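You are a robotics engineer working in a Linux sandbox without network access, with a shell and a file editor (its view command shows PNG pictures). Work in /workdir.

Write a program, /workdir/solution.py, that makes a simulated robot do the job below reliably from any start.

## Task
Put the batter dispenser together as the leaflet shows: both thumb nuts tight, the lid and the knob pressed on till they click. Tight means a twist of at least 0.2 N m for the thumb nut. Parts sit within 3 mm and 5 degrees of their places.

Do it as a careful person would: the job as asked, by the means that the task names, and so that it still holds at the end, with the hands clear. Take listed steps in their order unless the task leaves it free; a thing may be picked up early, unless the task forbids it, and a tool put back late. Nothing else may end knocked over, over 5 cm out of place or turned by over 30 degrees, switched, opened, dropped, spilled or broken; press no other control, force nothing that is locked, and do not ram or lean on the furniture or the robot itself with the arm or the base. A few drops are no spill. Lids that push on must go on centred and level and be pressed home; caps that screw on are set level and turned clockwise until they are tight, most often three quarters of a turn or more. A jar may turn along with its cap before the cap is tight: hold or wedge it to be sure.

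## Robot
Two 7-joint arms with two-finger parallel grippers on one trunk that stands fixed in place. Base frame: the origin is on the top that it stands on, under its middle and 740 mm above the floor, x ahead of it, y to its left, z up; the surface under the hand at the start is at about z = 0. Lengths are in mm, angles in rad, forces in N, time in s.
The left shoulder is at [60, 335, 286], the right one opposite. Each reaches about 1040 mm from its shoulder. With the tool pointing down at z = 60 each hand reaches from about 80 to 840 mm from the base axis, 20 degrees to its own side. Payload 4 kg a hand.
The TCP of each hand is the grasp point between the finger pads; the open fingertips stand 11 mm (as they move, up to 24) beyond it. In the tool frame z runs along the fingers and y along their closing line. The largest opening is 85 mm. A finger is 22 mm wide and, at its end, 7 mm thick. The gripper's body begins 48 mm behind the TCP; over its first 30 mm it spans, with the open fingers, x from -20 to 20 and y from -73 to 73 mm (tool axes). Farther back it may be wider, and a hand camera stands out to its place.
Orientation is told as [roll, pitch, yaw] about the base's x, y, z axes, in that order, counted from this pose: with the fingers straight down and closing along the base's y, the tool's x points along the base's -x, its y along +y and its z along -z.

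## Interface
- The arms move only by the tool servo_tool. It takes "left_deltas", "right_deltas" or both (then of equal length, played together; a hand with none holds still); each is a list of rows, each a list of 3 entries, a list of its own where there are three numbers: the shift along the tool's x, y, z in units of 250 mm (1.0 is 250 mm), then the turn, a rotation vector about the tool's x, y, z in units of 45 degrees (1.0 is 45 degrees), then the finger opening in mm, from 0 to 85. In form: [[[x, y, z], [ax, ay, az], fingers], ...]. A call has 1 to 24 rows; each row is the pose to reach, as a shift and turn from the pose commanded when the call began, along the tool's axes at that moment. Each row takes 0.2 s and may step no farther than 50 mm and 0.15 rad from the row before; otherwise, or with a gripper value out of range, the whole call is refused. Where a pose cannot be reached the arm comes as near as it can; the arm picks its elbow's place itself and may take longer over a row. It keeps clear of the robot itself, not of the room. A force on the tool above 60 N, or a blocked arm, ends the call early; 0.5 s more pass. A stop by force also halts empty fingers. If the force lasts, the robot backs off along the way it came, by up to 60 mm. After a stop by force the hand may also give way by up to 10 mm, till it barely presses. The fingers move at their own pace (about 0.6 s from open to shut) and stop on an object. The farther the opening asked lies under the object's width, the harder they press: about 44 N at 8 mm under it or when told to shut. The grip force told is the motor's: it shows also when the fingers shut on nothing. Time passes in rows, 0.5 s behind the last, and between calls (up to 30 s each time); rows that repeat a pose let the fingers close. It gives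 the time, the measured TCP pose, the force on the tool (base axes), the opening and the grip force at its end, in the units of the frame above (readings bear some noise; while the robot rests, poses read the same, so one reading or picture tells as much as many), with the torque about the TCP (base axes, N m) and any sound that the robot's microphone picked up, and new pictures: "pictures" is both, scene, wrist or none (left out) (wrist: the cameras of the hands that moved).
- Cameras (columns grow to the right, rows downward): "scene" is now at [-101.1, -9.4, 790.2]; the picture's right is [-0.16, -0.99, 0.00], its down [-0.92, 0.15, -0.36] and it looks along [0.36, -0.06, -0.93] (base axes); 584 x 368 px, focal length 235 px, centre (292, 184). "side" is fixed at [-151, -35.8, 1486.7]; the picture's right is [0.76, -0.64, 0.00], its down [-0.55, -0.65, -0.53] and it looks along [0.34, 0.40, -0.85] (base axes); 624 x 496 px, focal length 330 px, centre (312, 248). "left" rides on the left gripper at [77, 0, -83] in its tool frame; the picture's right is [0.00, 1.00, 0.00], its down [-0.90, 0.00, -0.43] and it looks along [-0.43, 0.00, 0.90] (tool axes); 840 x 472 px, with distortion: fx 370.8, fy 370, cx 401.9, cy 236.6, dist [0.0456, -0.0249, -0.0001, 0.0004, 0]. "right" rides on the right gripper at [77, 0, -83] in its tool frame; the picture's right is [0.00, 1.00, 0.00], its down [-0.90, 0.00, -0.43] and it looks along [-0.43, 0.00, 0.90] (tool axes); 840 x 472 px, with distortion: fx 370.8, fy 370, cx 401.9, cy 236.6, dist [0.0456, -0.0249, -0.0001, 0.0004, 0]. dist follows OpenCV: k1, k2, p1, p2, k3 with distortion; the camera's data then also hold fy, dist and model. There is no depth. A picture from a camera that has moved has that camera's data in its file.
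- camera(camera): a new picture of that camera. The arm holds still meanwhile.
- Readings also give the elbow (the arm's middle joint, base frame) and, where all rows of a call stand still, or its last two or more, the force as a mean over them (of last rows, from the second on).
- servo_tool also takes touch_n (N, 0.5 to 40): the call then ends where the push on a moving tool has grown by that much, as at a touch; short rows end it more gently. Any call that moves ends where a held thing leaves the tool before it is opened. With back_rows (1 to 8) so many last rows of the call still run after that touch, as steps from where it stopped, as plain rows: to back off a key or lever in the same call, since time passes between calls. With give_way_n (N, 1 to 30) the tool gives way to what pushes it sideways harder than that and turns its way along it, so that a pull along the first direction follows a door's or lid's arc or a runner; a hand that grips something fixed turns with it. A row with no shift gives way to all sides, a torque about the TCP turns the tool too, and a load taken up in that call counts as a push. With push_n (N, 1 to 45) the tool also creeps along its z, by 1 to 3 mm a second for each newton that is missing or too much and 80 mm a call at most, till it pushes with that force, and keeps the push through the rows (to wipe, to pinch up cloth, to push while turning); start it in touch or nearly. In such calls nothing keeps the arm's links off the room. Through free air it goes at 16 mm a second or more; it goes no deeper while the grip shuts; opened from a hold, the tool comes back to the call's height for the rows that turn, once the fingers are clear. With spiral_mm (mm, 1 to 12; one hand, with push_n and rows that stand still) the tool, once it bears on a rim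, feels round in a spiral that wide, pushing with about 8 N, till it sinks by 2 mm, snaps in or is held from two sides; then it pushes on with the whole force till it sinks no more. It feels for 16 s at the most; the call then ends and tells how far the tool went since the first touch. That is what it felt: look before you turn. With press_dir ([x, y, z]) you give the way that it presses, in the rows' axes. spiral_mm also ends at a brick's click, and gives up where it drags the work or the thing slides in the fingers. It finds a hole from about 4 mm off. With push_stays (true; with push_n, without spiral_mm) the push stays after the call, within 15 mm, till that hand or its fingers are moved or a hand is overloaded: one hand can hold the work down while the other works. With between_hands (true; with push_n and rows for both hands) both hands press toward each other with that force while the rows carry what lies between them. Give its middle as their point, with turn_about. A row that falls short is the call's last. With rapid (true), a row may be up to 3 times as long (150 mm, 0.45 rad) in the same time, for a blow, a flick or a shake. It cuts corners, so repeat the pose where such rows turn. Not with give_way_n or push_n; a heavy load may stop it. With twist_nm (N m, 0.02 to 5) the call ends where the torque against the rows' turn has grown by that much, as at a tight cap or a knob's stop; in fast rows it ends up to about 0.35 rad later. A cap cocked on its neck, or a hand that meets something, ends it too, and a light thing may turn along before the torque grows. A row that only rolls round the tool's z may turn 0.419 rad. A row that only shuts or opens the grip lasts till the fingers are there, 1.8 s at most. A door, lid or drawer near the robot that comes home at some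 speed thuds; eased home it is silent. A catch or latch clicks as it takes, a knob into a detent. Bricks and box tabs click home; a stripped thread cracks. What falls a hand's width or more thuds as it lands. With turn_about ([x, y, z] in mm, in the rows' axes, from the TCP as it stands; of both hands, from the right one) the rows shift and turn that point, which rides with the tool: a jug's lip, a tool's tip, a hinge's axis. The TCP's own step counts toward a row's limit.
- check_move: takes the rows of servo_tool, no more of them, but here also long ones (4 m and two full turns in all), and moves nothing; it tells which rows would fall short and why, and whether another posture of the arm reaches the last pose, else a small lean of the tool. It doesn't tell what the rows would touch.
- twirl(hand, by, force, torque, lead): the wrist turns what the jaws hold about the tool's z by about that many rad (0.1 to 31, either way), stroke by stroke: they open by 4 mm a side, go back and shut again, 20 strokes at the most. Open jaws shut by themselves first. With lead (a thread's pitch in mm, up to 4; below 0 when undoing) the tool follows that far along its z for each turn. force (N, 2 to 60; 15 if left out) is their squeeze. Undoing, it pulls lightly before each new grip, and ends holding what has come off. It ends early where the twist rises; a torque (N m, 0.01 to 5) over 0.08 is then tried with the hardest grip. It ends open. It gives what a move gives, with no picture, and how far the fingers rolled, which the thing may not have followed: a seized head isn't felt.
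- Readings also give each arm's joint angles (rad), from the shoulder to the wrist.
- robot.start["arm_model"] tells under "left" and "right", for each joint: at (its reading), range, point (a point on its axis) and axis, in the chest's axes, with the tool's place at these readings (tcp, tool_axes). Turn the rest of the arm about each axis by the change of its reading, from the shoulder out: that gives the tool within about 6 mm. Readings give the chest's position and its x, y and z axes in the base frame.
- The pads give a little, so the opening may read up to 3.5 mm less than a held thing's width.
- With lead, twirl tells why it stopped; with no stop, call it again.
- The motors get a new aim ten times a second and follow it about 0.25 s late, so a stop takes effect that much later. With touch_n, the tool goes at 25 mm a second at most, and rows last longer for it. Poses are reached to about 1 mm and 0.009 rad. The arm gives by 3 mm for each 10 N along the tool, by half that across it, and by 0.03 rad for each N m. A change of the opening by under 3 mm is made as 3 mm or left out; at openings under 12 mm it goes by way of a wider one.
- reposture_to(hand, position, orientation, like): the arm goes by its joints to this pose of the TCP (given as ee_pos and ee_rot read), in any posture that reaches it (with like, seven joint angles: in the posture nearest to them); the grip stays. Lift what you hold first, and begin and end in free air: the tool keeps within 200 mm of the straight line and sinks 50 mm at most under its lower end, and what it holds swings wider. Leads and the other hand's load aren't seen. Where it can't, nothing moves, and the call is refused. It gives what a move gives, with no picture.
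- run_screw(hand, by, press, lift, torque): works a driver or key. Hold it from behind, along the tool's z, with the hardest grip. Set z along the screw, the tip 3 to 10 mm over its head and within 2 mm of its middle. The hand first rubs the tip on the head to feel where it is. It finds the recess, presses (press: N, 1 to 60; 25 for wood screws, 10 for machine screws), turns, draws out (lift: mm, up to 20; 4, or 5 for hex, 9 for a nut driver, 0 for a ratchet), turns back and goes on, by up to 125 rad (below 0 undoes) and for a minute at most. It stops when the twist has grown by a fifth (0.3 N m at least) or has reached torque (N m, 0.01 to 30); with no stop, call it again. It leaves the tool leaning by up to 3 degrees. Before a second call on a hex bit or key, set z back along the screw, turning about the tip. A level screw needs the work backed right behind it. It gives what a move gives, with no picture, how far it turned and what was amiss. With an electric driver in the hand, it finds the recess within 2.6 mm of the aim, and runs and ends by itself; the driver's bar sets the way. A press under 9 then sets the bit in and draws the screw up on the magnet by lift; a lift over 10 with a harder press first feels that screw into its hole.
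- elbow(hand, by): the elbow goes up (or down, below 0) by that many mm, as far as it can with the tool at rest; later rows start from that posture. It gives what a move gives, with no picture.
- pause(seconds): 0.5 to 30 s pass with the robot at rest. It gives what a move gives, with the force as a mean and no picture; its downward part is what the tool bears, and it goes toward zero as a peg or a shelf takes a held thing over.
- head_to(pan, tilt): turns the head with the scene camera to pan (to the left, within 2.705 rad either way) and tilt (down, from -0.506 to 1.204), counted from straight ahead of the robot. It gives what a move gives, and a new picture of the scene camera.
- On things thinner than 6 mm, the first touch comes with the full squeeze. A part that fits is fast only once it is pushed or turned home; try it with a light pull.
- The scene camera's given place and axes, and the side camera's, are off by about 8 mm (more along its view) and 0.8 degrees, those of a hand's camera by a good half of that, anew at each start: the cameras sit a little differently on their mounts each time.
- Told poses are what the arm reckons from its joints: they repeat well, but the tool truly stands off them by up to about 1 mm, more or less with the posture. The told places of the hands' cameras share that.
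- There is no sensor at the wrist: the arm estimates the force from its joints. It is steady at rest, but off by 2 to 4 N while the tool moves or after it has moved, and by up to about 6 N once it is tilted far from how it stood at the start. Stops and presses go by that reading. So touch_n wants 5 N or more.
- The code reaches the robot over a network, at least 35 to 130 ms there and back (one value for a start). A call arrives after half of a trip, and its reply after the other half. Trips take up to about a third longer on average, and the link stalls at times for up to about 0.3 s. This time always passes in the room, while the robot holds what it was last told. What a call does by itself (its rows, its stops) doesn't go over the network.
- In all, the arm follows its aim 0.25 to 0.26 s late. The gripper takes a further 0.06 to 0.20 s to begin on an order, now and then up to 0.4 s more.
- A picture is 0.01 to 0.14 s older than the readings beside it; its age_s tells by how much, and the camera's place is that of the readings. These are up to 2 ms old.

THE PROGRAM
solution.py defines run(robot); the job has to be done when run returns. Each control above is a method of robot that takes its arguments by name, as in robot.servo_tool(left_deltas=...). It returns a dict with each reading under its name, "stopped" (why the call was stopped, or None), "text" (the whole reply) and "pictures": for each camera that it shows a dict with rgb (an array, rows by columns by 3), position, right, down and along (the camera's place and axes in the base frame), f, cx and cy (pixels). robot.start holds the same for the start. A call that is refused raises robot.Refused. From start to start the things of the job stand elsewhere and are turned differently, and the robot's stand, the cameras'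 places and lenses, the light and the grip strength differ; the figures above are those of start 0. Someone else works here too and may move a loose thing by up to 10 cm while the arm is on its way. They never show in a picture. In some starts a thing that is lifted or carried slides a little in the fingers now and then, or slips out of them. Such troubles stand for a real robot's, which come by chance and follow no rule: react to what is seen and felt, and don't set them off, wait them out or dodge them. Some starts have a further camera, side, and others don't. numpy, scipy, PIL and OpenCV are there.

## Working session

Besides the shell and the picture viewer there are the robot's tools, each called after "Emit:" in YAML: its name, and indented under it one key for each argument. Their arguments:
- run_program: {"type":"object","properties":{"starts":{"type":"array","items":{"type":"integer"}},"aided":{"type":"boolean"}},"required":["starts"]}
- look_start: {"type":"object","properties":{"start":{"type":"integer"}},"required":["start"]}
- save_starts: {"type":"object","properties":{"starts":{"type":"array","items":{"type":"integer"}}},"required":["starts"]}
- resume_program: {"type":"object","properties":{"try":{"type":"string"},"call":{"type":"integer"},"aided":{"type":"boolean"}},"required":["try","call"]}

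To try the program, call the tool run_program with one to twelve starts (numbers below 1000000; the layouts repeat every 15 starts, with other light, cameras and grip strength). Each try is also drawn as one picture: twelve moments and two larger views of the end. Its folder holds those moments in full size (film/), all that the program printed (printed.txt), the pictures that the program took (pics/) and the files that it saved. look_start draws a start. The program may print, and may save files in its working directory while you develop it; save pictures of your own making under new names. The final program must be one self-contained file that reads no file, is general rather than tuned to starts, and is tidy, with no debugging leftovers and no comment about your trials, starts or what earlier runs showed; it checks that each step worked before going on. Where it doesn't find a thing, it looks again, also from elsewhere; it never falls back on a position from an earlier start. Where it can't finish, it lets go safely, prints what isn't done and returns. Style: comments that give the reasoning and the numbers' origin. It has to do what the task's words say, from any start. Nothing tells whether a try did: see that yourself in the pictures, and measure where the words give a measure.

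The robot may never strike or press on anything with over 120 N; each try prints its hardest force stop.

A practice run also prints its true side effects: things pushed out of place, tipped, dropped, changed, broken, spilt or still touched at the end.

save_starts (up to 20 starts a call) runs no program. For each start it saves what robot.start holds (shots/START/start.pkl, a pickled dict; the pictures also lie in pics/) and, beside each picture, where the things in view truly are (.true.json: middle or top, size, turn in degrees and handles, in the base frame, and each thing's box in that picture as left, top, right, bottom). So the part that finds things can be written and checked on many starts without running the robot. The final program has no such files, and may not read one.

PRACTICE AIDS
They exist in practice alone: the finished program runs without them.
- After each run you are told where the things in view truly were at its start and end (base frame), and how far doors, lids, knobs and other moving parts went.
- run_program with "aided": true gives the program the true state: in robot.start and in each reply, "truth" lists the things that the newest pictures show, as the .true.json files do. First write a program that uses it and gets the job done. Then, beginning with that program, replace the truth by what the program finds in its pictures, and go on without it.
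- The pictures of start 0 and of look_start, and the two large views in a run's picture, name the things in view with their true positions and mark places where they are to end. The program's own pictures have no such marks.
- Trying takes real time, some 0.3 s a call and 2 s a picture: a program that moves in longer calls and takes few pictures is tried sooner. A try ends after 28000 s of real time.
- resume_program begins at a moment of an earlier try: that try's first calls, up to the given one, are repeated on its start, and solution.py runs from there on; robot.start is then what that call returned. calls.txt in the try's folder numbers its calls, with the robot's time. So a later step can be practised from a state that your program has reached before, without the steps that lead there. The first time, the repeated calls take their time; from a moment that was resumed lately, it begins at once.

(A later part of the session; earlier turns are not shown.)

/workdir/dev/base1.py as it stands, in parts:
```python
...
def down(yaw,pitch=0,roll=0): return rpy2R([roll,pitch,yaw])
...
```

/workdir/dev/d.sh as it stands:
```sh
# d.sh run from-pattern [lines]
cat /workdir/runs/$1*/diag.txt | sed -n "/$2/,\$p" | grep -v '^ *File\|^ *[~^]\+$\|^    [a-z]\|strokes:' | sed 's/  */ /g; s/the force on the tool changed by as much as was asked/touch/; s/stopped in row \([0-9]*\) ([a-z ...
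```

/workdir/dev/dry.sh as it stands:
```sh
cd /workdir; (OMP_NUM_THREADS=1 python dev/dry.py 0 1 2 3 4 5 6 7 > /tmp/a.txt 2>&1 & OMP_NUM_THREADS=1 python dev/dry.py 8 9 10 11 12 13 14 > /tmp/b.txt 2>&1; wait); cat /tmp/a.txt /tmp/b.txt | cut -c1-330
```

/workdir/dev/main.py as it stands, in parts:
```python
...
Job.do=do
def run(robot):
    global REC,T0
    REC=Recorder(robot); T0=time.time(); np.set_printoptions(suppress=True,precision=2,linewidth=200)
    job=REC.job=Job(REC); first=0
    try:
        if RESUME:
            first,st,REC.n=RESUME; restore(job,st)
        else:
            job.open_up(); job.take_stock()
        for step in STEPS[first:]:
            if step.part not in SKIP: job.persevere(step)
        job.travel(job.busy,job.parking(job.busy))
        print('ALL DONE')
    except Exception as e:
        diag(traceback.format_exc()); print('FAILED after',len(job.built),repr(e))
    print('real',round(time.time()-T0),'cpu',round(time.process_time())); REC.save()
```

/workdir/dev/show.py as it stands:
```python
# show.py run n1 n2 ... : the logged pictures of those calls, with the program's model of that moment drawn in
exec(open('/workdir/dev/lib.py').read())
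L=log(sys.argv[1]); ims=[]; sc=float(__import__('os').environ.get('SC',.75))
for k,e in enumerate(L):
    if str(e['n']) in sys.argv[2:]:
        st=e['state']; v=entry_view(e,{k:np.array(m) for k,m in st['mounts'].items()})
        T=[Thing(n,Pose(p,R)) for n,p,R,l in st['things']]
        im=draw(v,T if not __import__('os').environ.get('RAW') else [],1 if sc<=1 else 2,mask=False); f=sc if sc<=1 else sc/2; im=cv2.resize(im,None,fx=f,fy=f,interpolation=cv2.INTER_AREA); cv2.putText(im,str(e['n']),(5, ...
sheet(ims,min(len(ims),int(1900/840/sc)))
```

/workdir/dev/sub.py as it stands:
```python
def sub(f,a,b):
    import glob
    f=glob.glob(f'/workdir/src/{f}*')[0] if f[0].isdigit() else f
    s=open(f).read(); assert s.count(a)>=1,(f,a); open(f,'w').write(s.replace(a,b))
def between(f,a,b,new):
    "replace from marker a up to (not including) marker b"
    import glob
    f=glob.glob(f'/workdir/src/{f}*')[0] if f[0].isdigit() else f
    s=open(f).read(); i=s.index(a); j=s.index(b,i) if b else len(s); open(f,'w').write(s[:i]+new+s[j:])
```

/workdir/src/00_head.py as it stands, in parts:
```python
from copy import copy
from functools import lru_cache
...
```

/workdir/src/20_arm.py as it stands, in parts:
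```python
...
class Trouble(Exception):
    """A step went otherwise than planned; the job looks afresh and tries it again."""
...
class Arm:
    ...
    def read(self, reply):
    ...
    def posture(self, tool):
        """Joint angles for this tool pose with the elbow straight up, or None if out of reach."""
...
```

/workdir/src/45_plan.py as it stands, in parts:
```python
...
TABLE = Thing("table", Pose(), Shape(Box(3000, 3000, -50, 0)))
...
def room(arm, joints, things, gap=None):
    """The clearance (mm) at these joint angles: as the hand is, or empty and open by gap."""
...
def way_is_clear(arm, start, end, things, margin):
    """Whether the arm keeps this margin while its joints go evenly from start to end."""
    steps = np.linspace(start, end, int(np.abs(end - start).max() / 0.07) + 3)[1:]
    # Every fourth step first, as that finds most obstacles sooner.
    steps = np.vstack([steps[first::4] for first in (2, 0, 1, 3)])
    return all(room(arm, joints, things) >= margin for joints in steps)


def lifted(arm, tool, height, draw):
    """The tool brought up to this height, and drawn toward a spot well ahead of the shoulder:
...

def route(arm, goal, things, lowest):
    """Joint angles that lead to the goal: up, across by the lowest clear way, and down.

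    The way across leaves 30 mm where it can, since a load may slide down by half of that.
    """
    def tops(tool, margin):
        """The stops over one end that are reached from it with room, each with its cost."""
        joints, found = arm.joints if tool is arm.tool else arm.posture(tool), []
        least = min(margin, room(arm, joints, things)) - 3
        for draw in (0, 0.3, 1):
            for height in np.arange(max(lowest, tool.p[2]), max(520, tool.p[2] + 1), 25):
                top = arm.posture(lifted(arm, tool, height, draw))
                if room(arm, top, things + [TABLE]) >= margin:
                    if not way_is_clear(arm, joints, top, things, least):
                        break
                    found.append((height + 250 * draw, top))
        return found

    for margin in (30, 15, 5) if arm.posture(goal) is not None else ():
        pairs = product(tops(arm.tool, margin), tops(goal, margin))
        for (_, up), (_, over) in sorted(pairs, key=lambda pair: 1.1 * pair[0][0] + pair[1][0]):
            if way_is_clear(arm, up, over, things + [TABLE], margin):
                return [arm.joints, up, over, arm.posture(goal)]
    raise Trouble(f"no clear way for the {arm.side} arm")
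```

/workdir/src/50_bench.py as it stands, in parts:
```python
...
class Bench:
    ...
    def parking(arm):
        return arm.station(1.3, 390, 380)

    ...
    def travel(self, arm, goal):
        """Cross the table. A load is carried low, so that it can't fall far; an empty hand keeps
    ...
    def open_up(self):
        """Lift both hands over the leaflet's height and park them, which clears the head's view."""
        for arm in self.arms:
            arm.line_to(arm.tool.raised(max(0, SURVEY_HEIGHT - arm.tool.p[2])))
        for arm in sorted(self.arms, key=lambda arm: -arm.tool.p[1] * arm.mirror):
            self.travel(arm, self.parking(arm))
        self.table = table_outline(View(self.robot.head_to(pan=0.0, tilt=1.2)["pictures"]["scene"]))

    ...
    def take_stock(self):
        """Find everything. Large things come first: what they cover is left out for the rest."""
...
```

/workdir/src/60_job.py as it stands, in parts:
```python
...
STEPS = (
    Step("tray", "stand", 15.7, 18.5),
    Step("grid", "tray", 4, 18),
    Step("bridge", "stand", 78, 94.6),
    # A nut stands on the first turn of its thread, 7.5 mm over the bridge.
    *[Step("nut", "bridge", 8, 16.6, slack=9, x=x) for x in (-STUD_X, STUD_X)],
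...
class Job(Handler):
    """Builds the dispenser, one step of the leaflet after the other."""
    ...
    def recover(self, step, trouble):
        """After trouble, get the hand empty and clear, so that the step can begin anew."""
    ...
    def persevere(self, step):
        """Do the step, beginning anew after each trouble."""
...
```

```bash
cd /workdir && cat > /tmp/e.py <<'EOF'
exec(open('/workdir/dev/sub.py').read())
between('45','def route(',None,'''def route(arm, goal, things, lowest):
    """Joint angles that lead to the goal: up, across by the lowest clear way, and down."""
    ends = ((arm.tool, arm.joints), (goal, arm.posture(goal)))
    rooms = [room(arm, joints, things) for _, joints in ends]

    @lru_cache(maxsize=None)
    def stop_over(end, draw, height, margin):
        """The joint angles of a stop over that end; None unless it is reached with room."""
        tool, joints = ends[end]
        top = arm.posture(lifted(arm, tool, height, draw))
        if (room(arm, top, things + [TABLE]) >= margin
                and way_is_clear(arm, joints, top, things, min(margin, rooms[end]) - 3)):
            return top

    def cost(way):
        # A load may slide down by 15 mm, so twice that margin is worth a higher way.
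        margin, (draw_up, up), (draw_over, over) = way
        return {30: 0, 15: 200, 5: 900}[margin] + 1.1 * up + over + 250 * (draw_up + draw_over)

    stops = [list(product((0, 0.3, 1), np.arange(max(lowest, z), max(520, z + 1), 25)))
             for z in (arm.tool.p[2], goal.p[2])]
    ways = product((30, 15, 5), *stops) if ends[1][1] is not None else ()
    for margin, first, last in sorted(ways, key=cost):
        up = stop_over(0, *first, margin)
        over = None if up is None else stop_over(1, *last, margin)
        if over is not None and way_is_clear(arm, up, over, things + [TABLE], margin):
            return [arm.joints, up, over, ends[1][1]]
    raise Trouble(f"no clear way for the {arm.side} arm")
''')
open('/workdir/src/60_job.py','a').write('''
    def withdraw(self):
        """Leave the work with empty hands. Where no way is found, the hand stays where it is."""
        with suppress(Trouble, self.robot.Refused):
            if self.busy and self.busy.load:
                self.recover(None, None)
        with suppress(Trouble, self.robot.Refused):
            if self.busy:
                self.travel(self.busy, self.parking(self.busy))
''')
open('/workdir/src/70_run.py','w').write('''

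def run(robot):
    job = Job(robot)
    try:
        job.open_up()
        job.take_stock()
        for step in STEPS:
            job.persevere(step)
        print("The dispenser is put together.")
    except (Trouble, Stuck, robot.Refused) as reason:
        left = ", ".join(step.part for step in STEPS[len(job.built):])
        print(f"Stopped, because {reason}. Not built in: {left}.")
    job.withdraw()
''')
sub('00','from copy import copy','from contextlib import suppress\nfrom copy import copy')
EOF
python /tmp/e.py; cat dev/build.sh; time sh dev/dry.sh
```

```text
cd /workdir; cat src/*.py "$@" > solution.py; python -c "import ast;ast.parse(open('solution.py').read())"
0 tra:l ^46 gri:l bri:l ^119 nut:l nut:l noz:r ^119 rin:r ^46 hop:r str:l ^94 rod:l spr:l ^45 lid:l20 ^44 kno:l ^44 64 24142 17s
1 tra:l ^121 gri:l ^68 bri:l ^44 nut:l nut:l11 ^45 nut:l noz:l11 ^44 rin:l5 ^45 hop:r str:l ^44 rod:l spr:l ^44 lid:l20 ^20 kno:l ^45 72 24809 20s
2 tra:l ^46 gri:l bri:l ^44 nut:l ^45 nut:l ^45 noz:l ^45 rin:l ^46 hop:l ^45 str:l20 ^270 str:l ^170 rod:l spr:l ^45 lid:l32 ^45 kno:l11 ^44 67 21682 19s
3 tra:l ^46 gri:l ^45 bri:l ^44 nut:l nut:l5 ^45 nut:l noz:l11 ^44 rin:l5 ^45 hop:l str:l ^120 rod:l spr:l ^95 lid:r20 ^44 kno:l 77 26171 20s
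4 tra:l ^96 gri:l ^45 bri:l ^44 nut:l ^45 nut:l ^45 noz:l11 ^45 rin:l ^46 hop:l ^45 str:l ^45 rod:l spr:l ^45 lid:l kno:l 58 20787 16s
5 tra:l gri:l bri:l ^69 nut:l ^45 nut:l ^44 noz:l rin:l ^46 hop:r str:l ^145 rod:l spr:l ^45 lid:l ^45 kno:l ^45 67 23900 16s
6 tra:l ^46 gri:l ^44 bri:l ^64 nut:l ^45 nut:l ^44 noz:l20 ^347 rin:l ^46 hop:r str:l ^94 rod:l ^69 spr:l ^70 lid:l ^145 kno:l ^45 87 27095 20s
7 tra:l gri:l ^45 bri:l ^44 nut:l ^120 nut:l ^45 noz:l ^70 rin:l ^46 hop:l str:l ^45 rod:l ^70 spr:l ^70 lid:r ^45 kno:l20 ^45 76 23769 16s
8 tra:l ^46 gri:l ^45 bri:l ^44 nut:l nut:l ^69 noz:l32 ^120 rin:l ^46 hop:r str:l ^70 rod:l spr:l ^44 lid:l ^95 kno:l ^45 68 22973 18s
9 tra:l gri:l5 ^44 bri:l ^44 nut:l ^45 nut:l ^45 noz:l ^45 rin:l ^46 hop:l ^70 str:l ^94 rod:l spr:l ^44 lid:l20 ^45 kno:l ^45 62 20704 17s
10 tra:l gri:l ^44 bri:l ^119 nut:r ^44 nut:r ^45 noz:r ^44 rin:r ^46 hop:r ^45 str:r ^44 rod:r ^70 spr:r ^45 lid:r ^45 kno:r5 ^95 75 22933 17s
11 tra:l ^96 gri:l ^45 bri:l ^69 nut:l ^45 nut:l ^44 noz:l rin:l ^46 hop:l ^94 str:l ^45 rod:l spr:l11 ^70 lid:r ^70 kno:l ^45 73 23399 18s
12 tra:r11 ^145 gri:l bri:l ^44 nut:l nut:l noz:l ^45 rin:l ^46 hop:l str:l ^170 rod:l spr:l lid:r ^145 kno:l ^45 64 25906 16s
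13 tra:l ^46 gri:l ^45 bri:l ^44 nut:l nut:l ^45 noz:l rin:l ^46 hop:r str:l ^70 rod:l spr:l ^69 lid:l20 ^119 kno:l20 ^45 64 23408 17s
14 tra:l gri:l ^45 bri:l ^94 nut:l ^45 nut:l ^112 noz:l ^120 rin:l ^46 hop:l ^45 str:l ^170 rod:l spr:l20 ^170 lid:l ^44 kno:l5 ^45 71 21002 17s
real	2m24.890s
user	4m20.934s
sys	0m2.564s
```

```bash
cd /workdir && sh dev/build.sh dev/rec.py dev/main.py && echo "SKIP=('tray','grid','nut')" >> solution.py
```

```text
(no output)
```

Emit:
run_program:
  starts: [10]
  aided: true

```text
start 10: the program ran to its end; ended at 420 s after 222 calls; force stops 0; side effects: none; picture: runs/018_start10/film.png
truly, at the start (base frame, mm): dispenser stand middle [375.0, -231.0, 48.0], turned 88.0 degrees; drip tray middle [536.0, -187.0, 9.0], turned 138.0 degrees; drip grid middle [476.0, -31.0, 14.0], turned -80.0 degrees; bridge plate middle [332.0, 56.0, 18.0], turned 81.0 degrees; nozzle middle [491.0, -374.0, 30.0], turned 72.0 degrees; seal ring middle [547.0, 150.0, 4.0], turned -142.0 degrees; hopper middle [315.0, -461.0, 50.0], turned 108.0 degrees; strainer middle [457.0, -540.0, 14.0], turned 80.0 degrees; valve rod middle [577.0, -388.0, 72.0], turned 95.0 degrees; spring middle [468.0, -680.0, 16.0], turned -86.0 degrees; thumb nut middle [616.0, -29.0, 9.0], turned -106.0 degrees; thumb nut middle [446.0, 92.0, 9.0], turned -157.0 degrees; hopper lid middle [246.0, -594.0, 17.0], turned 15.0 degrees; lift knob middle [389.0, -81.0, 14.0], turned 85.0 degrees; drying block middle [581.0, -433.0, 15.0], turned 95.0 degrees; wooden rest middle [332.0, 56.0, 7.0], turned 81.0 degrees
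truly, at the end (base frame, mm): dispenser stand middle [375.0, -231.0, 48.0], turned 88.0 degrees; drip tray middle [536.0, -187.0, 9.0], turned 138.0 degrees; drip grid middle [476.0, -31.0, 14.0], turned -80.0 degrees; bridge plate middle [376.0, -231.0, 82.0], turned 88.0 degrees; nozzle middle [368.0, -279.0, 116.0], turned 59.0 degrees; seal ring middle [368.0, -279.0, 136.0], turned 180.0 degrees; hopper middle [315.0, -461.0, 50.0], turned 108.0 degrees; strainer middle [457.0, -540.0, 14.0], turned 80.0 degrees; valve rod middle [577.0, -388.0, 72.0], turned 95.0 degrees; spring middle [468.0, -680.0, 16.0], turned -86.0 degrees; thumb nut middle [616.0, -29.0, 9.0], turned -106.0 degrees; thumb nut middle [446.0, 92.0, 9.0], turned -157.0 degrees; hopper lid middle [246.0, -594.0, 17.0], turned 15.0 degrees; lift knob middle [389.0, -81.0, 14.0], turned 85.0 degrees; leaflet middle [172.0, 52.0, 133.0], turned 89.0 degrees; wooden rest middle [332.0, 56.0, 7.0], turned 81.0 degrees
ring: the ring isn't where it was; trying again
FAILED after 2 Stuck("the ring isn't to be found")
real 202 cpu 28
```

```bash
cd /workdir && sh dev/d.sh 018_start10 "== step 5" 70; ls runs/018_start10
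```

```text
== step 5 nozzle call 83 t 178 real 82
 [86] confirm nozzle x2 sup 0.60/0.59 moved [-1 0.2 -0.1] [0 0 0] at [490.8 -374.2 -0.1] err [-0.2 -0.2 -0.1]
 [87] take nozzle x1 sup 0.61 moved [0 -0.2 -0.2] [0 0 0] at [490.8 -374.4 -0.3] err [-0.2 -0.4 -0.3]
 [87] confirm nozzle x3 sup 0.60/0.60 moved [0 -0.1 -0.1] [0 0 0] at [490.8 -374.3 -0.2] err [-0.2 -0.3 -0.2]
 [93] took nozzle right lean 0 gap 27.2
 [98] check_load nozzle x1 sup 0.55/0.55 moved [0 0.1 -0.1] [0 0 -0] at [337.8 -285 119.4] err [-0.3 -0.1 -0.6]
 [99] check_load nozzle x1 sup 0.55/0.55 moved [-0.1 0 0 ] [0 0.1 0 ] at [351.3 -189 119.3] err [-0.7 0 0.3] truetilt 1
 [99] sight_base bridge x2 sup 0.63 moved [-0.6 0.1 -0.5] [0 0 0] at [375.7 -229.9 77.5] err [-0.3 0.1 -0.5]
 [102] check_load nozzle x1 sup 0.55/0.55 moved [0 0 -0] [0 0 -0] at [375.7 -229.9 89.6] err [-0.3 0.1 -0.4] truetilt 1
 [102] sight_base bridge x3 sup 0.65 moved [0.2 0 -0.6] [0 0 -0] at [375.9 -229.9 77.4] err [-0.1 0.1 -0.6]
 [108] NOTE r9: touch | z 125.3 F [-0.1, 0.5, 2.0] gap 27.2
 [108] set in, over seat by [-0.7 -0.2 0.2]
 [112] confirm nozzle x2 sup 0.71/0.70 moved [0.2 0.8 -0.2] [0 0 0] at [376.1 -229.1 59.8] err [0.1 -0.1 -0.2]
== step 6 ring call 112 t 221 real 108
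 [118] confirm ring x2 sup 0.88/0.87 moved [-0.7 -0.2 0.3] [0 0 0] at [547.2 149.7 0.3] err [0.2 -0.3 0.3]
 [119] take ring x1 sup 0.88 moved [-0.1 -0.3 -0.3] [0 0 0] at [547.1 149.4 0 ] err [0.1 -0.6 0 ]
 [119] confirm ring x3 sup 0.87/0.87 moved [0 -0.1 0 ] [0 0 0] at [547.2 149.6 0.4] err [0.2 -0.4 0.4]
 [124] took ring right lean 0 gap 30.0
 [129] sight_base nozzle x2 sup 0.60 moved [0.1 0 0.2] [0 0 0] at [376.2 -229.2 60.2] err [0.2 -0.2 0.2]
 [132] sight_base nozzle x3 sup 0.61 moved [0 0 0.2] [0 0 0] at [376.1 -229.2 60.2] err [0.1 -0.2 0.2]
 [136] set in, over seat by [-0.1 -0.1 24.2]
 [144] NOTE r12: touch | z 136.4 F [-1.6, 0.1, 2.0] gap 32.5
 [147] confirm ring x2 sup 0.11/0.11 moved [-1.8 -1.6 0.1] [0 0 0] at [374.3 -230.7 96.1] err [4.3 50.3 -58.9] truetilt 15
 [147] check_seated raised Trouble: the ring isn't where it was
== step 6 ring call 149 t 276 real 140
 [162] find ring 0.09 [302 -358 0] 0 
 [162] find ring 0.0 None None stand
 [162] find ring 0.29 [356 -309 86] 0 bridge
 [176] find ring 0.0 None None 
 [176] find ring 0.0 None None stand
 [176] find ring 0.0 None None leaflet
 [176] find ring 0.0 None None block
 [176] find ring 0.23 [357 -309 86] 0 bridge
 [176] find ring 0.0 None None grid
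 [209] find ring 0.0 None None 
 [209] find ring 0.0 None None stand
 [209] find ring 0.0 None None leaflet
 [209] find ring 0.0 None None block
 [209] find ring 0.0 None None lid
 [209] find ring 0.24 [364 -278 86] 0 bridge
 [209] find ring 0.0 None None grid
 [222] find ring 0.0 None None 
 [222] find ring 0.0 None None stand
 [222] find ring 0.25 [369 -281 86] 0 bridge
 [222] find ring 0.0 None None grid
Traceback (most recent call last):
<run_path>.Stuck: the ring isn't to be found

calls.txt
ck_112.pkl
ck_149.pkl
ck_38.pkl
ck_83.pkl
diag.txt
film
film.png
log.pkl
pics
printed.txt
solution.py
```

View /workdir/runs/018_start10/film.png

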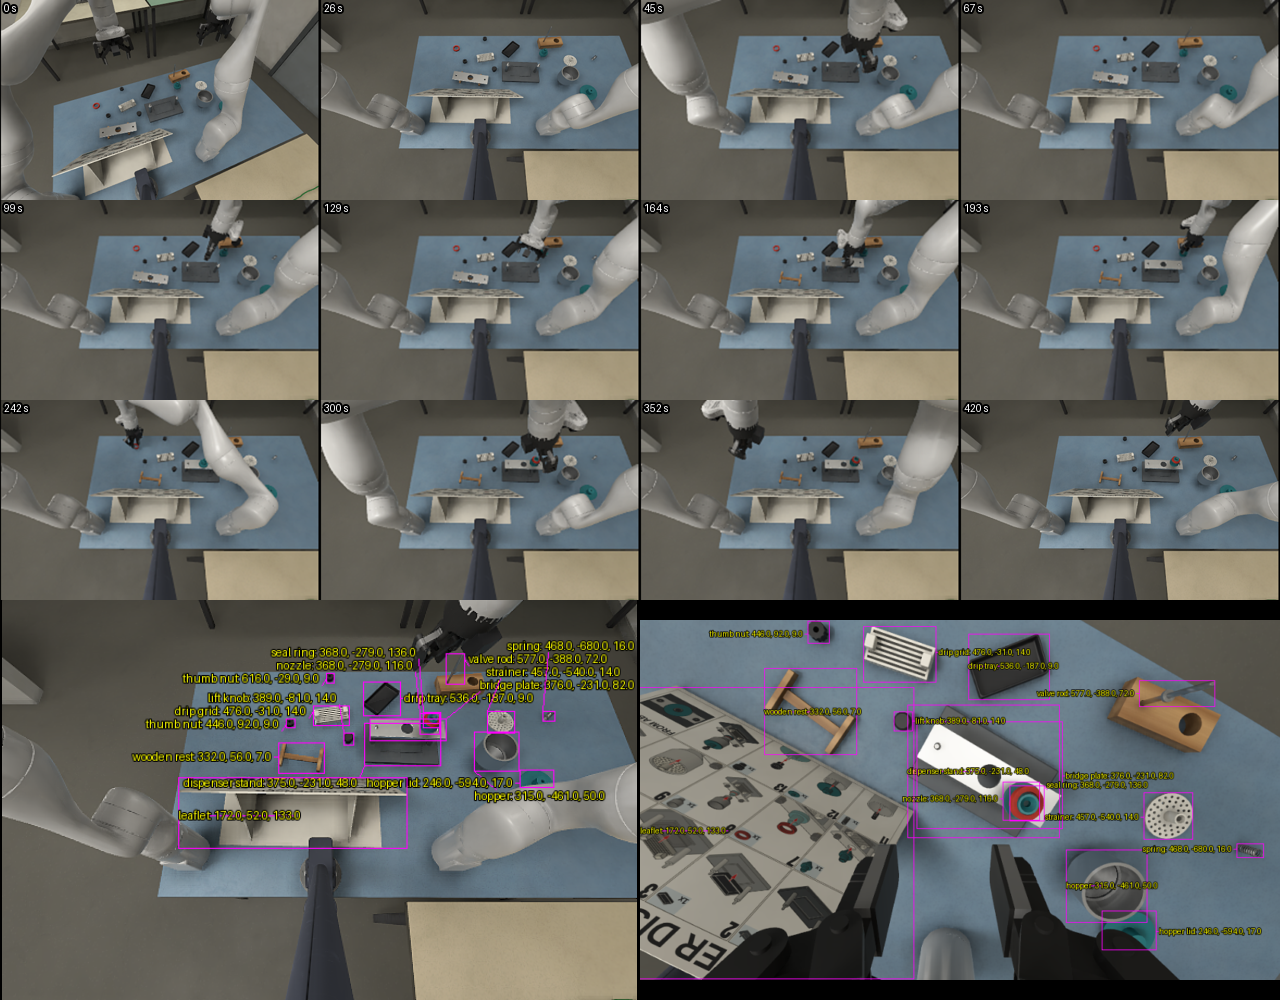

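```bash
cd /workdir && sed -n '130,150p' runs/018_start10/calls.txt | cut -c1-260; SC=0.75 RAW=1 python dev/show.py 018_start10 132 146 147
```

```text
130 252.1 s servo_tool
131 253.5 s servo_tool
132 254.5 s servo_tool
133 255.5 s servo_tool
134 256.6 s servo_tool
135 257.4 s servo_tool
136 258.2 s servo_tool
137 259.5 s servo_tool
138 260.9 s servo_tool
139 262.0 s servo_tool
140 262.9 s servo_tool
141 263.7 s servo_tool
142 264.5 s servo_tool
143 265.4 s servo_tool
144 268.5 s servo_tool
145 270.1 s servo_tool
146 271.5 s servo_tool
147 273.3 s servo_tool
148 274.5 s servo_tool
149 275.9 s servo_tool
150 277.3 s reposture_to
```

View /workdir/pics/m.png

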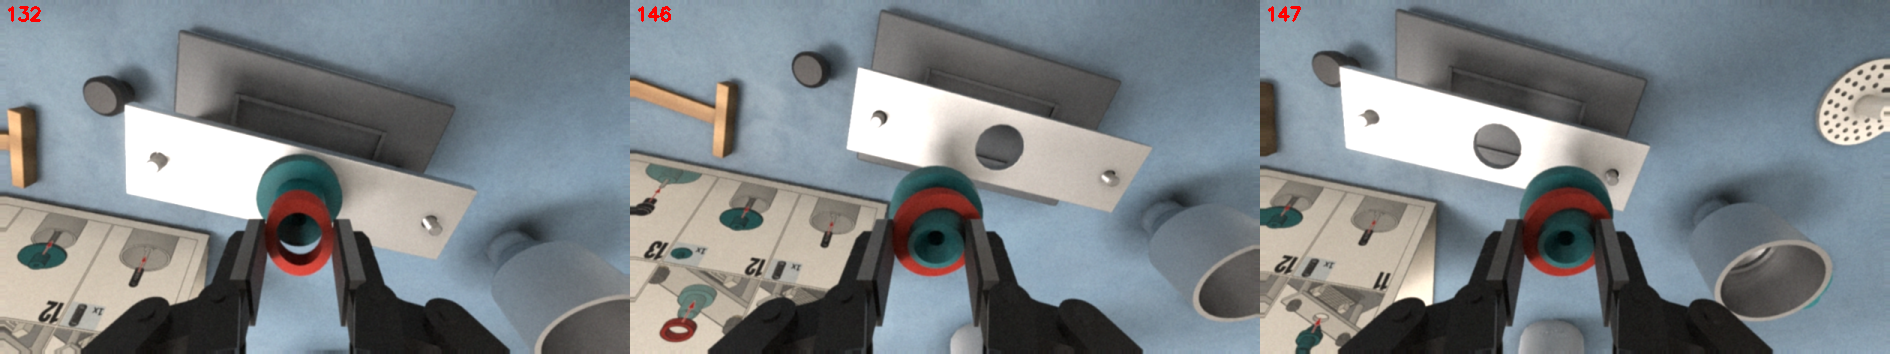

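```bash
cd /workdir && sh dev/d.sh 015_start10 "== step 6" 22; ls runs; cat dev/exp5.py; for r in runs/016* runs/017*; do echo $r; cat $r/printed.txt | cut -c1-200 | head -40; done; grep -n "ring" dev/exp3.py dev/exp4.py dev/base1.py | head -20
```

```text
== step 6 ring call 263 t 812 real 425
 [269] confirm ring x2 sup 0.88/0.88 moved [-0.3 -0.2 0.1] [0 0 0] at [547.2 149.7 0.1] err [0.2 -0.3 0.1]
 [270] confirm ring x1 sup 0.89/0.90 moved [0 -0.1 0 ] [0 0 0] at [547.2 149.6 0.1] err [0.2 -0.4 0.1]
 [276] take ring x1 sup 0.60 moved [0.4 0.1 -0.1] [0 0 0] at [546.8 149.8 -0.2] err [-0.2 -0.2 -0.2]
 [276] took ring right lean 0 gap 40.0
 [282] check_load ring x1 sup 0.01/0.05 moved [0 0 0.3] [0 0 0] at [337.9 -285.1 135.5] err [-208.1 -434.1 135.5]
 [282] set_in raised Trouble: the ring doesn't sit in the fingers as it should
== step 6 ring call 289 t 861 real 447
 [293] confirm ring x2 sup 0.01/0.01 moved [2.2 4.5 0.1] [0 0 0] at [387.2 -388.8 0.1] err [-158.8 -537.8 0.1]
 [293] take raised Trouble: the ring isn't where it was
== step 6 ring call 295 t 869 real 451
 [298] find ring 0.0 None None 
 [298] find ring 0.0 None None stand
 [298] find ring 0.0 None None block
 [298] find ring 0.0 None None bridge
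 [298] find ring 0.0 None None grid
 [314] find ring 0.0 None None 
 [314] find ring 0.0 None None stand
 [314] find ring 0.0 None None block
 [314] find ring 0.0 None None lid
 [314] find ring 0.0 None None bridge
 [314] find ring 0.0 None None grid
002_start0
003_start0
004_start0
005_start0
006_start0
007_start0
008_start0
009_start0
010_start0
010_start10
011_start1
011_start2
012_start0
013_start0
013_start1
014_start1
015_start10
016_start10
017_start10
018_start10
def run(robot):
    global REC
    REC=r=Recorder(robot); np.set_printoptions(suppress=True,precision=2,linewidth=200)
    job=r.job=Job(r)
    def true(n): return [t for t in r.truth if t['name']==n][0]
    try:
        job.open_up(); arm=job.arms[1]; job.use(arm)
        job.things=[Thing('leaflet',at(172,52,0,np.radians(89)))]
        c=np.array([547,150.]); yaw=heading(np.r_[c,0]-arm.shoulder)+np.pi
        job.things+=[Thing("rod",at(577,-388)),Thing("stand",at(375,-231,0,1.53))]; job.travel(arm,Pose((*c,120),tool_axes(yaw)))
        for ask,tips in((38,1),(36,1),(34,1),(30,1),(39,1)):
            arm.jaws(56); arm.view_from(Pose((*c,70),tool_axes(yaw))); c=np.array(true('seal ring')['centre'][:2])
            arm.settle_at(Pose((*c,70),tool_axes(yaw))); arm.settle_at(Pose((*c,tips+finger_reach(ask)),tool_axes(yaw)),step=8)
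            arm.jaws(ask); out=[]
            for dz,p in((0,0),(25,0),(0,10),(0,20)):
                if p: r.pause(seconds=p)
                arm.view_from(arm.tool.raised(dz)); t=true('seal ring')
                out.append('gap %.1f F %.1f dz %.1f %s tilt %d'%(arm.gap,r.last['right_grip_force'],t['centre'][2]-arm.tool.p[2],t['size'],t['tilt']))
            print(ask,r.n,' | '.join(out))
            arm.line_to(arm.tool.raised(-24.5),step=5)
    except Exception: traceback.print_exc()
    r.save()
runs/016_start10
Traceback (most recent call last):
  File "solution.py", line 1750, in run
    job.things.append(UNKNOWN); job.travel(arm,Pose((*c,380),tool_axes(yaw))); job.things.remove(UNKNOWN)
                                ~~~~~~~~~~^^^^^^^^^^^^^^^^^^^^^^^^^^^^^^^^^^^
  File "solution.py", line 1112, in travel
    stops = route(arm, goal, self.obstacles(arm), lowest)
  File "solution.py", line 1055, in route
    raise Trouble(f"no clear way for the {arm.side} arm")
<run_path>.Trouble: no clear way for the right arm
runs/017_start10
38 31 gap 37.5 F 1.1 dz -20.9 [42.0, 42.0, 8.0] tilt 0 | gap 36.8 F 0.0 dz -37.1 [42.0, 42.0, 8.0] tilt 8 | gap 36.8 F 0.0 dz -46.0 [42.0, 42.0, 8.0] tilt 0 | gap 36.8 F 0.0 dz -46.0 [42.0, 42.0, 8.0]
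36 49 gap 36.0 F 1.1 dz -20.4 [42.0, 42.0, 8.0] tilt 0 | gap 36.5 F 0.9 dz -21.4 [42.0, 42.0, 8.0] tilt 0 | gap 35.5 F 0.0 dz -44.5 [42.0, 42.0, 8.0] tilt 0 | gap 35.5 F 0.1 dz -44.5 [42.0, 42.0, 8.0]
34 67 gap 34.5 F 1.6 dz -21.4 [42.0, 42.0, 8.0] tilt 0 | gap 34.5 F 1.9 dz -21.0 [42.0, 42.0, 8.0] tilt 0 | gap 34.5 F 1.4 dz -21.6 [42.0, 42.0, 8.0] tilt 0 | gap 34.5 F 1.2 dz -21.6 [42.0, 42.0, 8.0]
30 85 gap 29.2 F 3.8 dz -21.7 [42.0, 42.0, 8.0] tilt 0 | gap 28.8 F 3.7 dz -21.2 [42.0, 42.0, 8.0] tilt 0 | gap 29.2 F 4.0 dz -21.2 [42.0, 42.0, 8.0] tilt 0 | gap 29.2 F 4.1 dz -21.2 [42.0, 42.0, 8.0]
39 99 gap 39.5 F 1.6 dz -20.4 [42.0, 42.0, 8.0] tilt 0 | gap 39.2 F 1.3 dz -21.7 [42.0, 42.0, 8.0] tilt 0 | gap 38.8 F 0.1 dz -45.4 [42.0, 42.0, 8.0] tilt 0 | gap 38.8 F 0.1 dz -45.4 [42.0, 42.0, 8.0]
dev/exp3.py:20:    pick(L,(603,124),1.5+tip(42),a+np.pi/2,56,39.5);  place(L,c,24.3+96,a+np.pi/2,52,'seal ring',over=40)
dev/exp3.py:26:    pick(L,(212,-76),14+24,1.8,30,11,h=320); place(L,c,38+195,2.3,24,'spring',h=320,over=70)
dev/exp4.py:25:    pick(L,(212,-76),14+24,1.8,30,11,h=320); place(L,c,38+185,2.3,24,'spring',h=320,over=80)
```

```bash
cd /workdir && sh dev/d.sh 015_start10 "== step 6" 200 | grep -v "find ring" | sed -n '10,50p'; cat dev/exp3.py | cut -c1-220; grep -n "ring" runs/00[5-9]*/printed.txt | cut -c1-250 | head -20
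```

```text
 [293] take raised Trouble: the ring isn't where it was
== step 6 ring call 295 t 869 real 451
 [351] confirm ring x2 sup 0.90/0.91 moved [-0.8 -0.3 -0.3] [0 0 0] at [546.5 149.3 -0.3] err [0.5 0.3 -0.3]
 [352] confirm ring x1 sup 0.88/0.89 moved [0.1 0 0 ] [0 0 0] at [546.6 149.2 -0.3] err [0.6 0.2 -0.3]
 [359] take ring x1 sup 0.67 moved [0.3 0.1 0 ] [0 0 0] at [546.5 148.7 -0.7] err [-0.6 -0.2 -0.7]
 [359] took ring right lean 0 gap 39.5
 [365] check_load ring x1 sup 0.00/0.04 moved [0 0 0.2] [0 0 -0] at [337.4 -285.1 134.8] err [-208.6 -434.1 134.8]
 [365] set_in raised Trouble: the ring doesn't sit in the fingers as it should
== step 6 ring call 372 t 1017 real 519
 [376] confirm ring x2 sup 0.01/0.01 moved [0.1 5 -0.1] [0 0 0] at [385.1 -388.3 -0.1] err [-160.9 -537.3 -0.1]
 [376] take raised Trouble: the ring isn't where it was
== step 6 ring call 378 t 1024 real 524
 [435] confirm ring x2 sup 0.89/0.89 moved [-0.7 -0.1 0 ] [0 0 0] at [546.6 149 0 ] err [0.6 0 0 ]
 [436] confirm ring x1 sup 0.89/0.90 moved [-0.1 0 0 ] [0 0 0] at [546.4 149 0 ] err [0.4 0 0 ]
 [444] take ring x1 sup 0.70 moved [0 0.2 -0.1] [0 0 0] at [546.7 148.6 0 ] err [-0.3 -0.5 0 ]
 [444] took ring right lean 0 gap 40.0
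 [450] check_load ring x1 sup 0.63/0.82 moved [1.8 0 -4.9] [0 -2.2 0 ] at [335.7 -285.7 130.3] tilt 2.0 err [-2.2 -0.6 -2.7]
 [450] sight_base nozzle x2 sup 0.70 moved [-0.1 0 0 ] [0 0 0] at [376.8 -229.9 60 ] err [-0.2 0.1 0 ]
 [453] check_load ring x1 sup 0.17/0.50 moved [-1 0.2 -15.8] [0.2 -4.5 0.1] at [377.9 -229.5 110.2] tilt 4.3 err [0.2 0.6 2.1] truetilt 16
 [453] sight_base nozzle x3 sup 0.69 moved [0 0 -0] [0 0 0] at [376.8 -229.9 60 ] err [-0.2 0.1 0 ]
 [459] set in, over seat by [0.6 0.1 -3 ]
 [468] confirm ring x2 sup 0.82/0.82 moved [-0.6 -0.2 -0.1] [0 0 0] at [376.2 -230.1 95.9] err [0.2 -0.1 -0.1]
== step 7 hopper call 468 t 1184 real 603
 [473] confirm hopper x2 sup 0.71/0.71 moved [0.2 0 0 ] [0 0 0] at [314.8 -460.6 0 ] err [-0.2 0.4 0 ]
 [474] confirm hopper x1 sup 0.60/0.60 moved [-0.2 0 0 ] [0 0 0] at [314.6 -460.6 0 ] err [-0.4 0.4 0 ]
 [481] take hopper x1 sup 0.42 moved [-0.5 1 -0.1] [0 0 0] at [314.3 -461.5 0.8] err [0.2 -0.7 0.8]
 [481] took hopper right lean 0 gap 5.5
 [487] check_load hopper x1 sup 0.52/0.62 moved [0.2 0.1 -1.2] [0.6 0.1 0 ] at [318.5 -197.5 133.6] err [0.4 -0.2 -0.4] truetilt 1
 [487] sight_base nozzle x2 sup 0.70 moved [0.4 0.3 0.2] [0 0 0] at [377.1 -229.7 60.2] err [0.1 0.3 0.2]
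 [490] check_load hopper x1 sup 0.58/0.59 moved [0 0 -0] [0 -0.1 0 ] at [377.3 -228.3 125.9] err [0.1 0.5 -0.1]
 [490] sight_base nozzle x3 sup 0.70 moved [0 0 0.2] [0 0 0] at [377.1 -229.7 60.2] err [0.1 0.3 0.2]
 [496] set in, over seat by [0.4 0.1 -0.2]
 [500] confirm hopper x2 sup 0.59/0.60 moved [-0.1 -0.8 -0.3] [0 0 0] at [377 -230.4 103.7] err [0 -0.4 -0.3]
== step 8 strainer call 500 t 1231 real 634
 [503] confirm strainer x2 sup 0.72/0.73 moved [-0.2 0.7 -0.3] [0 0 0] at [457.2 -540.3 -0.3] err [0.2 -0.3 -0.3]
 [504] confirm strainer x1 sup 0.71/0.72 moved [-0.3 -0.2 0 ] [0 0 0] at [456.9 -540.5 -0.4] err [-0.1 -0.5 -0.4]
 [511] take strainer x1 sup 0.76 moved [1 0.1 0 ] [0 0 0] at [457 -540 -0.6] err [0 0 -0.6]
 [511] took strainer right lean 0 gap 18.0
 [512] set_in raised Trouble: the hand has no room to set the strainer in
 [516] NOTE r21: touch | z 36.6 F [-0.6, -1.3, 1.9] gap 18.0
== step 8 strainer call 518 t 1260 real 650
def tip(g): return min(24,11+np.sqrt(57.05**2-(g/2-5)**2)-43)
def tr(n):
    t=TRUTH[n]; print('     truth',n,t['centre'],t['foot_top_z'],t['yaw'],t['tilt'])
def pick(A,xy,z,yaw,open_,shut,h=200):
    A.move(A.p+[0,0,max(0,h-A.p[2])]); A.gap=open_
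    jump(A,[xy[0],xy[1],h],down(yaw)); A.move([xy[0],xy[1],z+40],down(yaw),hold=1); A.move([xy[0],xy[1],z],down(yaw),step=15,hold=1); A.show('at')
    A.grip(shut); A.show('grip'); A.move(A.p+[0,0,45],step=15,hold=2); A.show('lifted'); A.snap('held')
def place(A,xy,z,yaw,open_,name,h=200,over=25,release=True):
    A.move(A.p+[0,0,max(0,h-A.p[2])])
    jump(A,[xy[0],xy[1],h],down(yaw)); A.move([xy[0],xy[1],z+over],down(yaw),hold=1); A.move([xy[0],xy[1],z+over],down(yaw),hold=2); A.show('over'); A.snap('over '+name); tr(name)
    A.move([xy[0],xy[1],z-4],down(yaw),step=3,touch_n=7); A.show('down %.1f'%z); 
    if release:
        A.grip(open_); A.move(A.p+[0,0,50],step=15); A.snap('after '+name); tr(name)


def run(robot):
    L=Arm(robot,'left'); Rr=Arm(robot,'right'); rad=np.radians
    c=np.array([369,146.]); a=rad(42); u=np.array([np.cos(a),np.sin(a)])
    L.snap('x')
    pick(L,(603,124),1.5+tip(42),a+np.pi/2,56,39.5);  place(L,c,24.3+96,a+np.pi/2,52,'seal ring',over=40)
    y=2.6; e=np.array([-np.sin(y),np.cos(y)])*-41.6
    pick(L,np.array([143,106])+e,80+24,y,24,0,h=260); place(L,c+e,104+104,y,20,'hopper',h=280,over=30)
    pick(L,(234,-229),12+24,1.5,36,0,h=280); place(L,c,36+154,2.3,26,'strainer',h=280,over=65)
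    pick(L,(340,-74),120+24,1.8,30,0,h=280); place(L,c,144+109,2.3,20,'valve rod',h=360,over=90)
    L.move(L.p+[0,0,30])
    pick(L,(212,-76),14+24,1.8,30,11,h=320); place(L,c,38+195,2.3,24,'spring',h=320,over=70)
    pick(L,(80,-95),14+24,-2.5,44,0,h=320); place(L,c,38+197,2.3,40,'hopper lid',h=320,over=70,release=False)
    d=L.rows([(L.p,L.R,0)]*12,push_n=25); L.show('push'); tr('hopper lid')
    L.grip(44); L.move(L.p+[0,0,70]); L.snap('lid'); tr('hopper lid'); tr('valve rod')
    pick(L,(704,186),12+24,2.5,44,0,h=250); L.move(L.p+[0,0,150]); jump(L,[500,150,320],down(2.4)); place(L,c,36+237,2.3,40,'lift knob',h=320,over=35,release=False)
    d=L.rows([(L.p,L.R,0)]*12,push_n=25); L.show('push'); tr('lift knob')
    L.grip(44); L.move(L.p+[0,0,70]); L.snap('knob')
    for yaw,el in ((2.3,45),(-2,45)):
        p,R=view([369,146,170],yaw,rad(el),300); jump(L,p,R); L.snap('end')
    for n in TRUTH: tr(n)
    savelog()
runs/005_start0/printed.txt:27:ring t 144.9 pos [603.6, 132.9, 66.3] rot [-0.003, 0.009, 1.63] F [-1.8, 0.8, 1.1] M [-0.22, -0.34, 0.1] gap 85.1 grip 0.0 q [-0.141, 1.171, -1.138, 1.302, 1.049, 1.288, 0.515] stopped None
runs/005_start0/printed.txt:28:ring t 152.1 pos [589.5, 113.2, 64.3] rot [-0.002, -0.424, 0.639] F [-0.6, -0.3, 3.0] M [-0.18, 0.04, -0.01] gap 85.1 grip 0.0 q [0.045, 1.126, -1.089, 1.562, 1.463, 1.354, 0.99] stopped None
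runs/005_start0/printed.txt:29:ring t 158.2 pos [574.5, 116.5, 58.9] rot [-0.003, -0.636, 0.237] F [0.8, 1.2, 2.5] M [-0.38, 0.1, -0.01] gap 85.1 grip 0.1 q [0.014, 1.098, -1.054, 1.922, 1.845, 1.281, 0.927] stopped None
runs/005_start0/printed.txt:32:ring t 164.7 pos [598.6, 100.7, 197.4] rot [0.009, 0.107, -0.957] F [0.8, 0.9, 0.2] M [-0.09, 0.02, 0.17] gap 85.1 grip 0.0 q [0.049, 1.346, -1.866, 0.955, 1.55, 2.047, 3.058] stopped None
runs/005_start0/printed.txt:47:spring t 252.9 pos [214.6, -72.9, 86.2] rot [0.002, 0.007, 0.789] F [-0.8, 0.8, 1.5] M [-0.17, -0.22, 0.15] gap 85.1 grip 0.0 q [0.6, 0.817, -0.956, 1.847, 0.826, 0.932, 0.41] stopped None
runs/005_start0/printed.txt:48:spring t 257.9 pos [216.2, -76.3, 85.3] rot [0.002, 0.011, -0.217] F [-0.6, 0.9, 1.1] M [-0.12, -0.11, 0.13] gap 85.1 grip 0.0 q [0.518, 0.972, -1.19, 1.822, 1.011, 1.117, 1.271] stopped None
runs/005_start0/printed.txt:49:spring t 269.2 pos [230.3, -51.5, 79.2] rot [0.003, -0.516, -2.224] F [-0.4, 0.5, 0.7] M [-0.02, -0.12, 0.18] gap 85.1 grip 0.1 q [0.412, 0.67, -0.513, 2.098, -0.532, 0.398, -1.243] stopped None
runs/005_start0/printed.txt:50:spring t 274.8 pos [192.1, -84.4, 82.6] rot [-0.004, 0.271, -2.714] F [-0.3, 0.5, 2.2] M [-0.18, -0.08, 0.26] gap 85.1 grip 0.1 q [1.306, 0.658, -0.204, 1.799, 0.511, 0.857, -2.271] stopped None
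runs/007_start0/printed.txt:54:     truth seal ring [562.0, 90.0, 4.0] [0.0, 8.0] -49.0 180
runs/007_start0/printed.txt:57:     truth seal ring [562.0, 90.0, 4.0] [0.0, 8.0] -49.0 180
runs/008_start0/printed.txt:7:     truth seal ring [369.0, 145.0, 138.0] [134.0, 142.0] -64.0 0
runs/008_start0/printed.txt:10:     truth seal ring [369.0, 146.0, 113.0] [102.0, 123.0] -62.0 16
runs/008_start0/printed.txt:48:     truth spring [368.0, 146.0, 281.0] [265.0, 297.0] 6.0 0
runs/008_start0/printed.txt:50:     truth spring [367.0, 136.0, 192.0] [174.0, 209.0] -4.0 39
runs/008_start0/printed.txt:83:     truth seal ring [370.0, 146.0, 100.0] [96.0, 104.0] -66.0 0
runs/008_start0/printed.txt:92:     truth spring [363.0, 129.0, 185.0] [169.0, 202.0] -24.0 52
runs/009_start0/printed.txt:46:     truth spring [370.0, 146.0, 281.0] [265.0, 297.0] -5.0 0
runs/009_start0/printed.txt:52:     truth spring [370.0, 146.0, 198.0] [182.0, 214.0] -5.0 1
runs/009_start0/printed.txt:53:     truth spring [365.0, 142.0, 178.0] [160.0, 195.0] -5.0 7
runs/009_start0/printed.txt:111:     truth seal ring [369.0, 145.0, 100.0] [96.0, 104.0] -75.0 0
```

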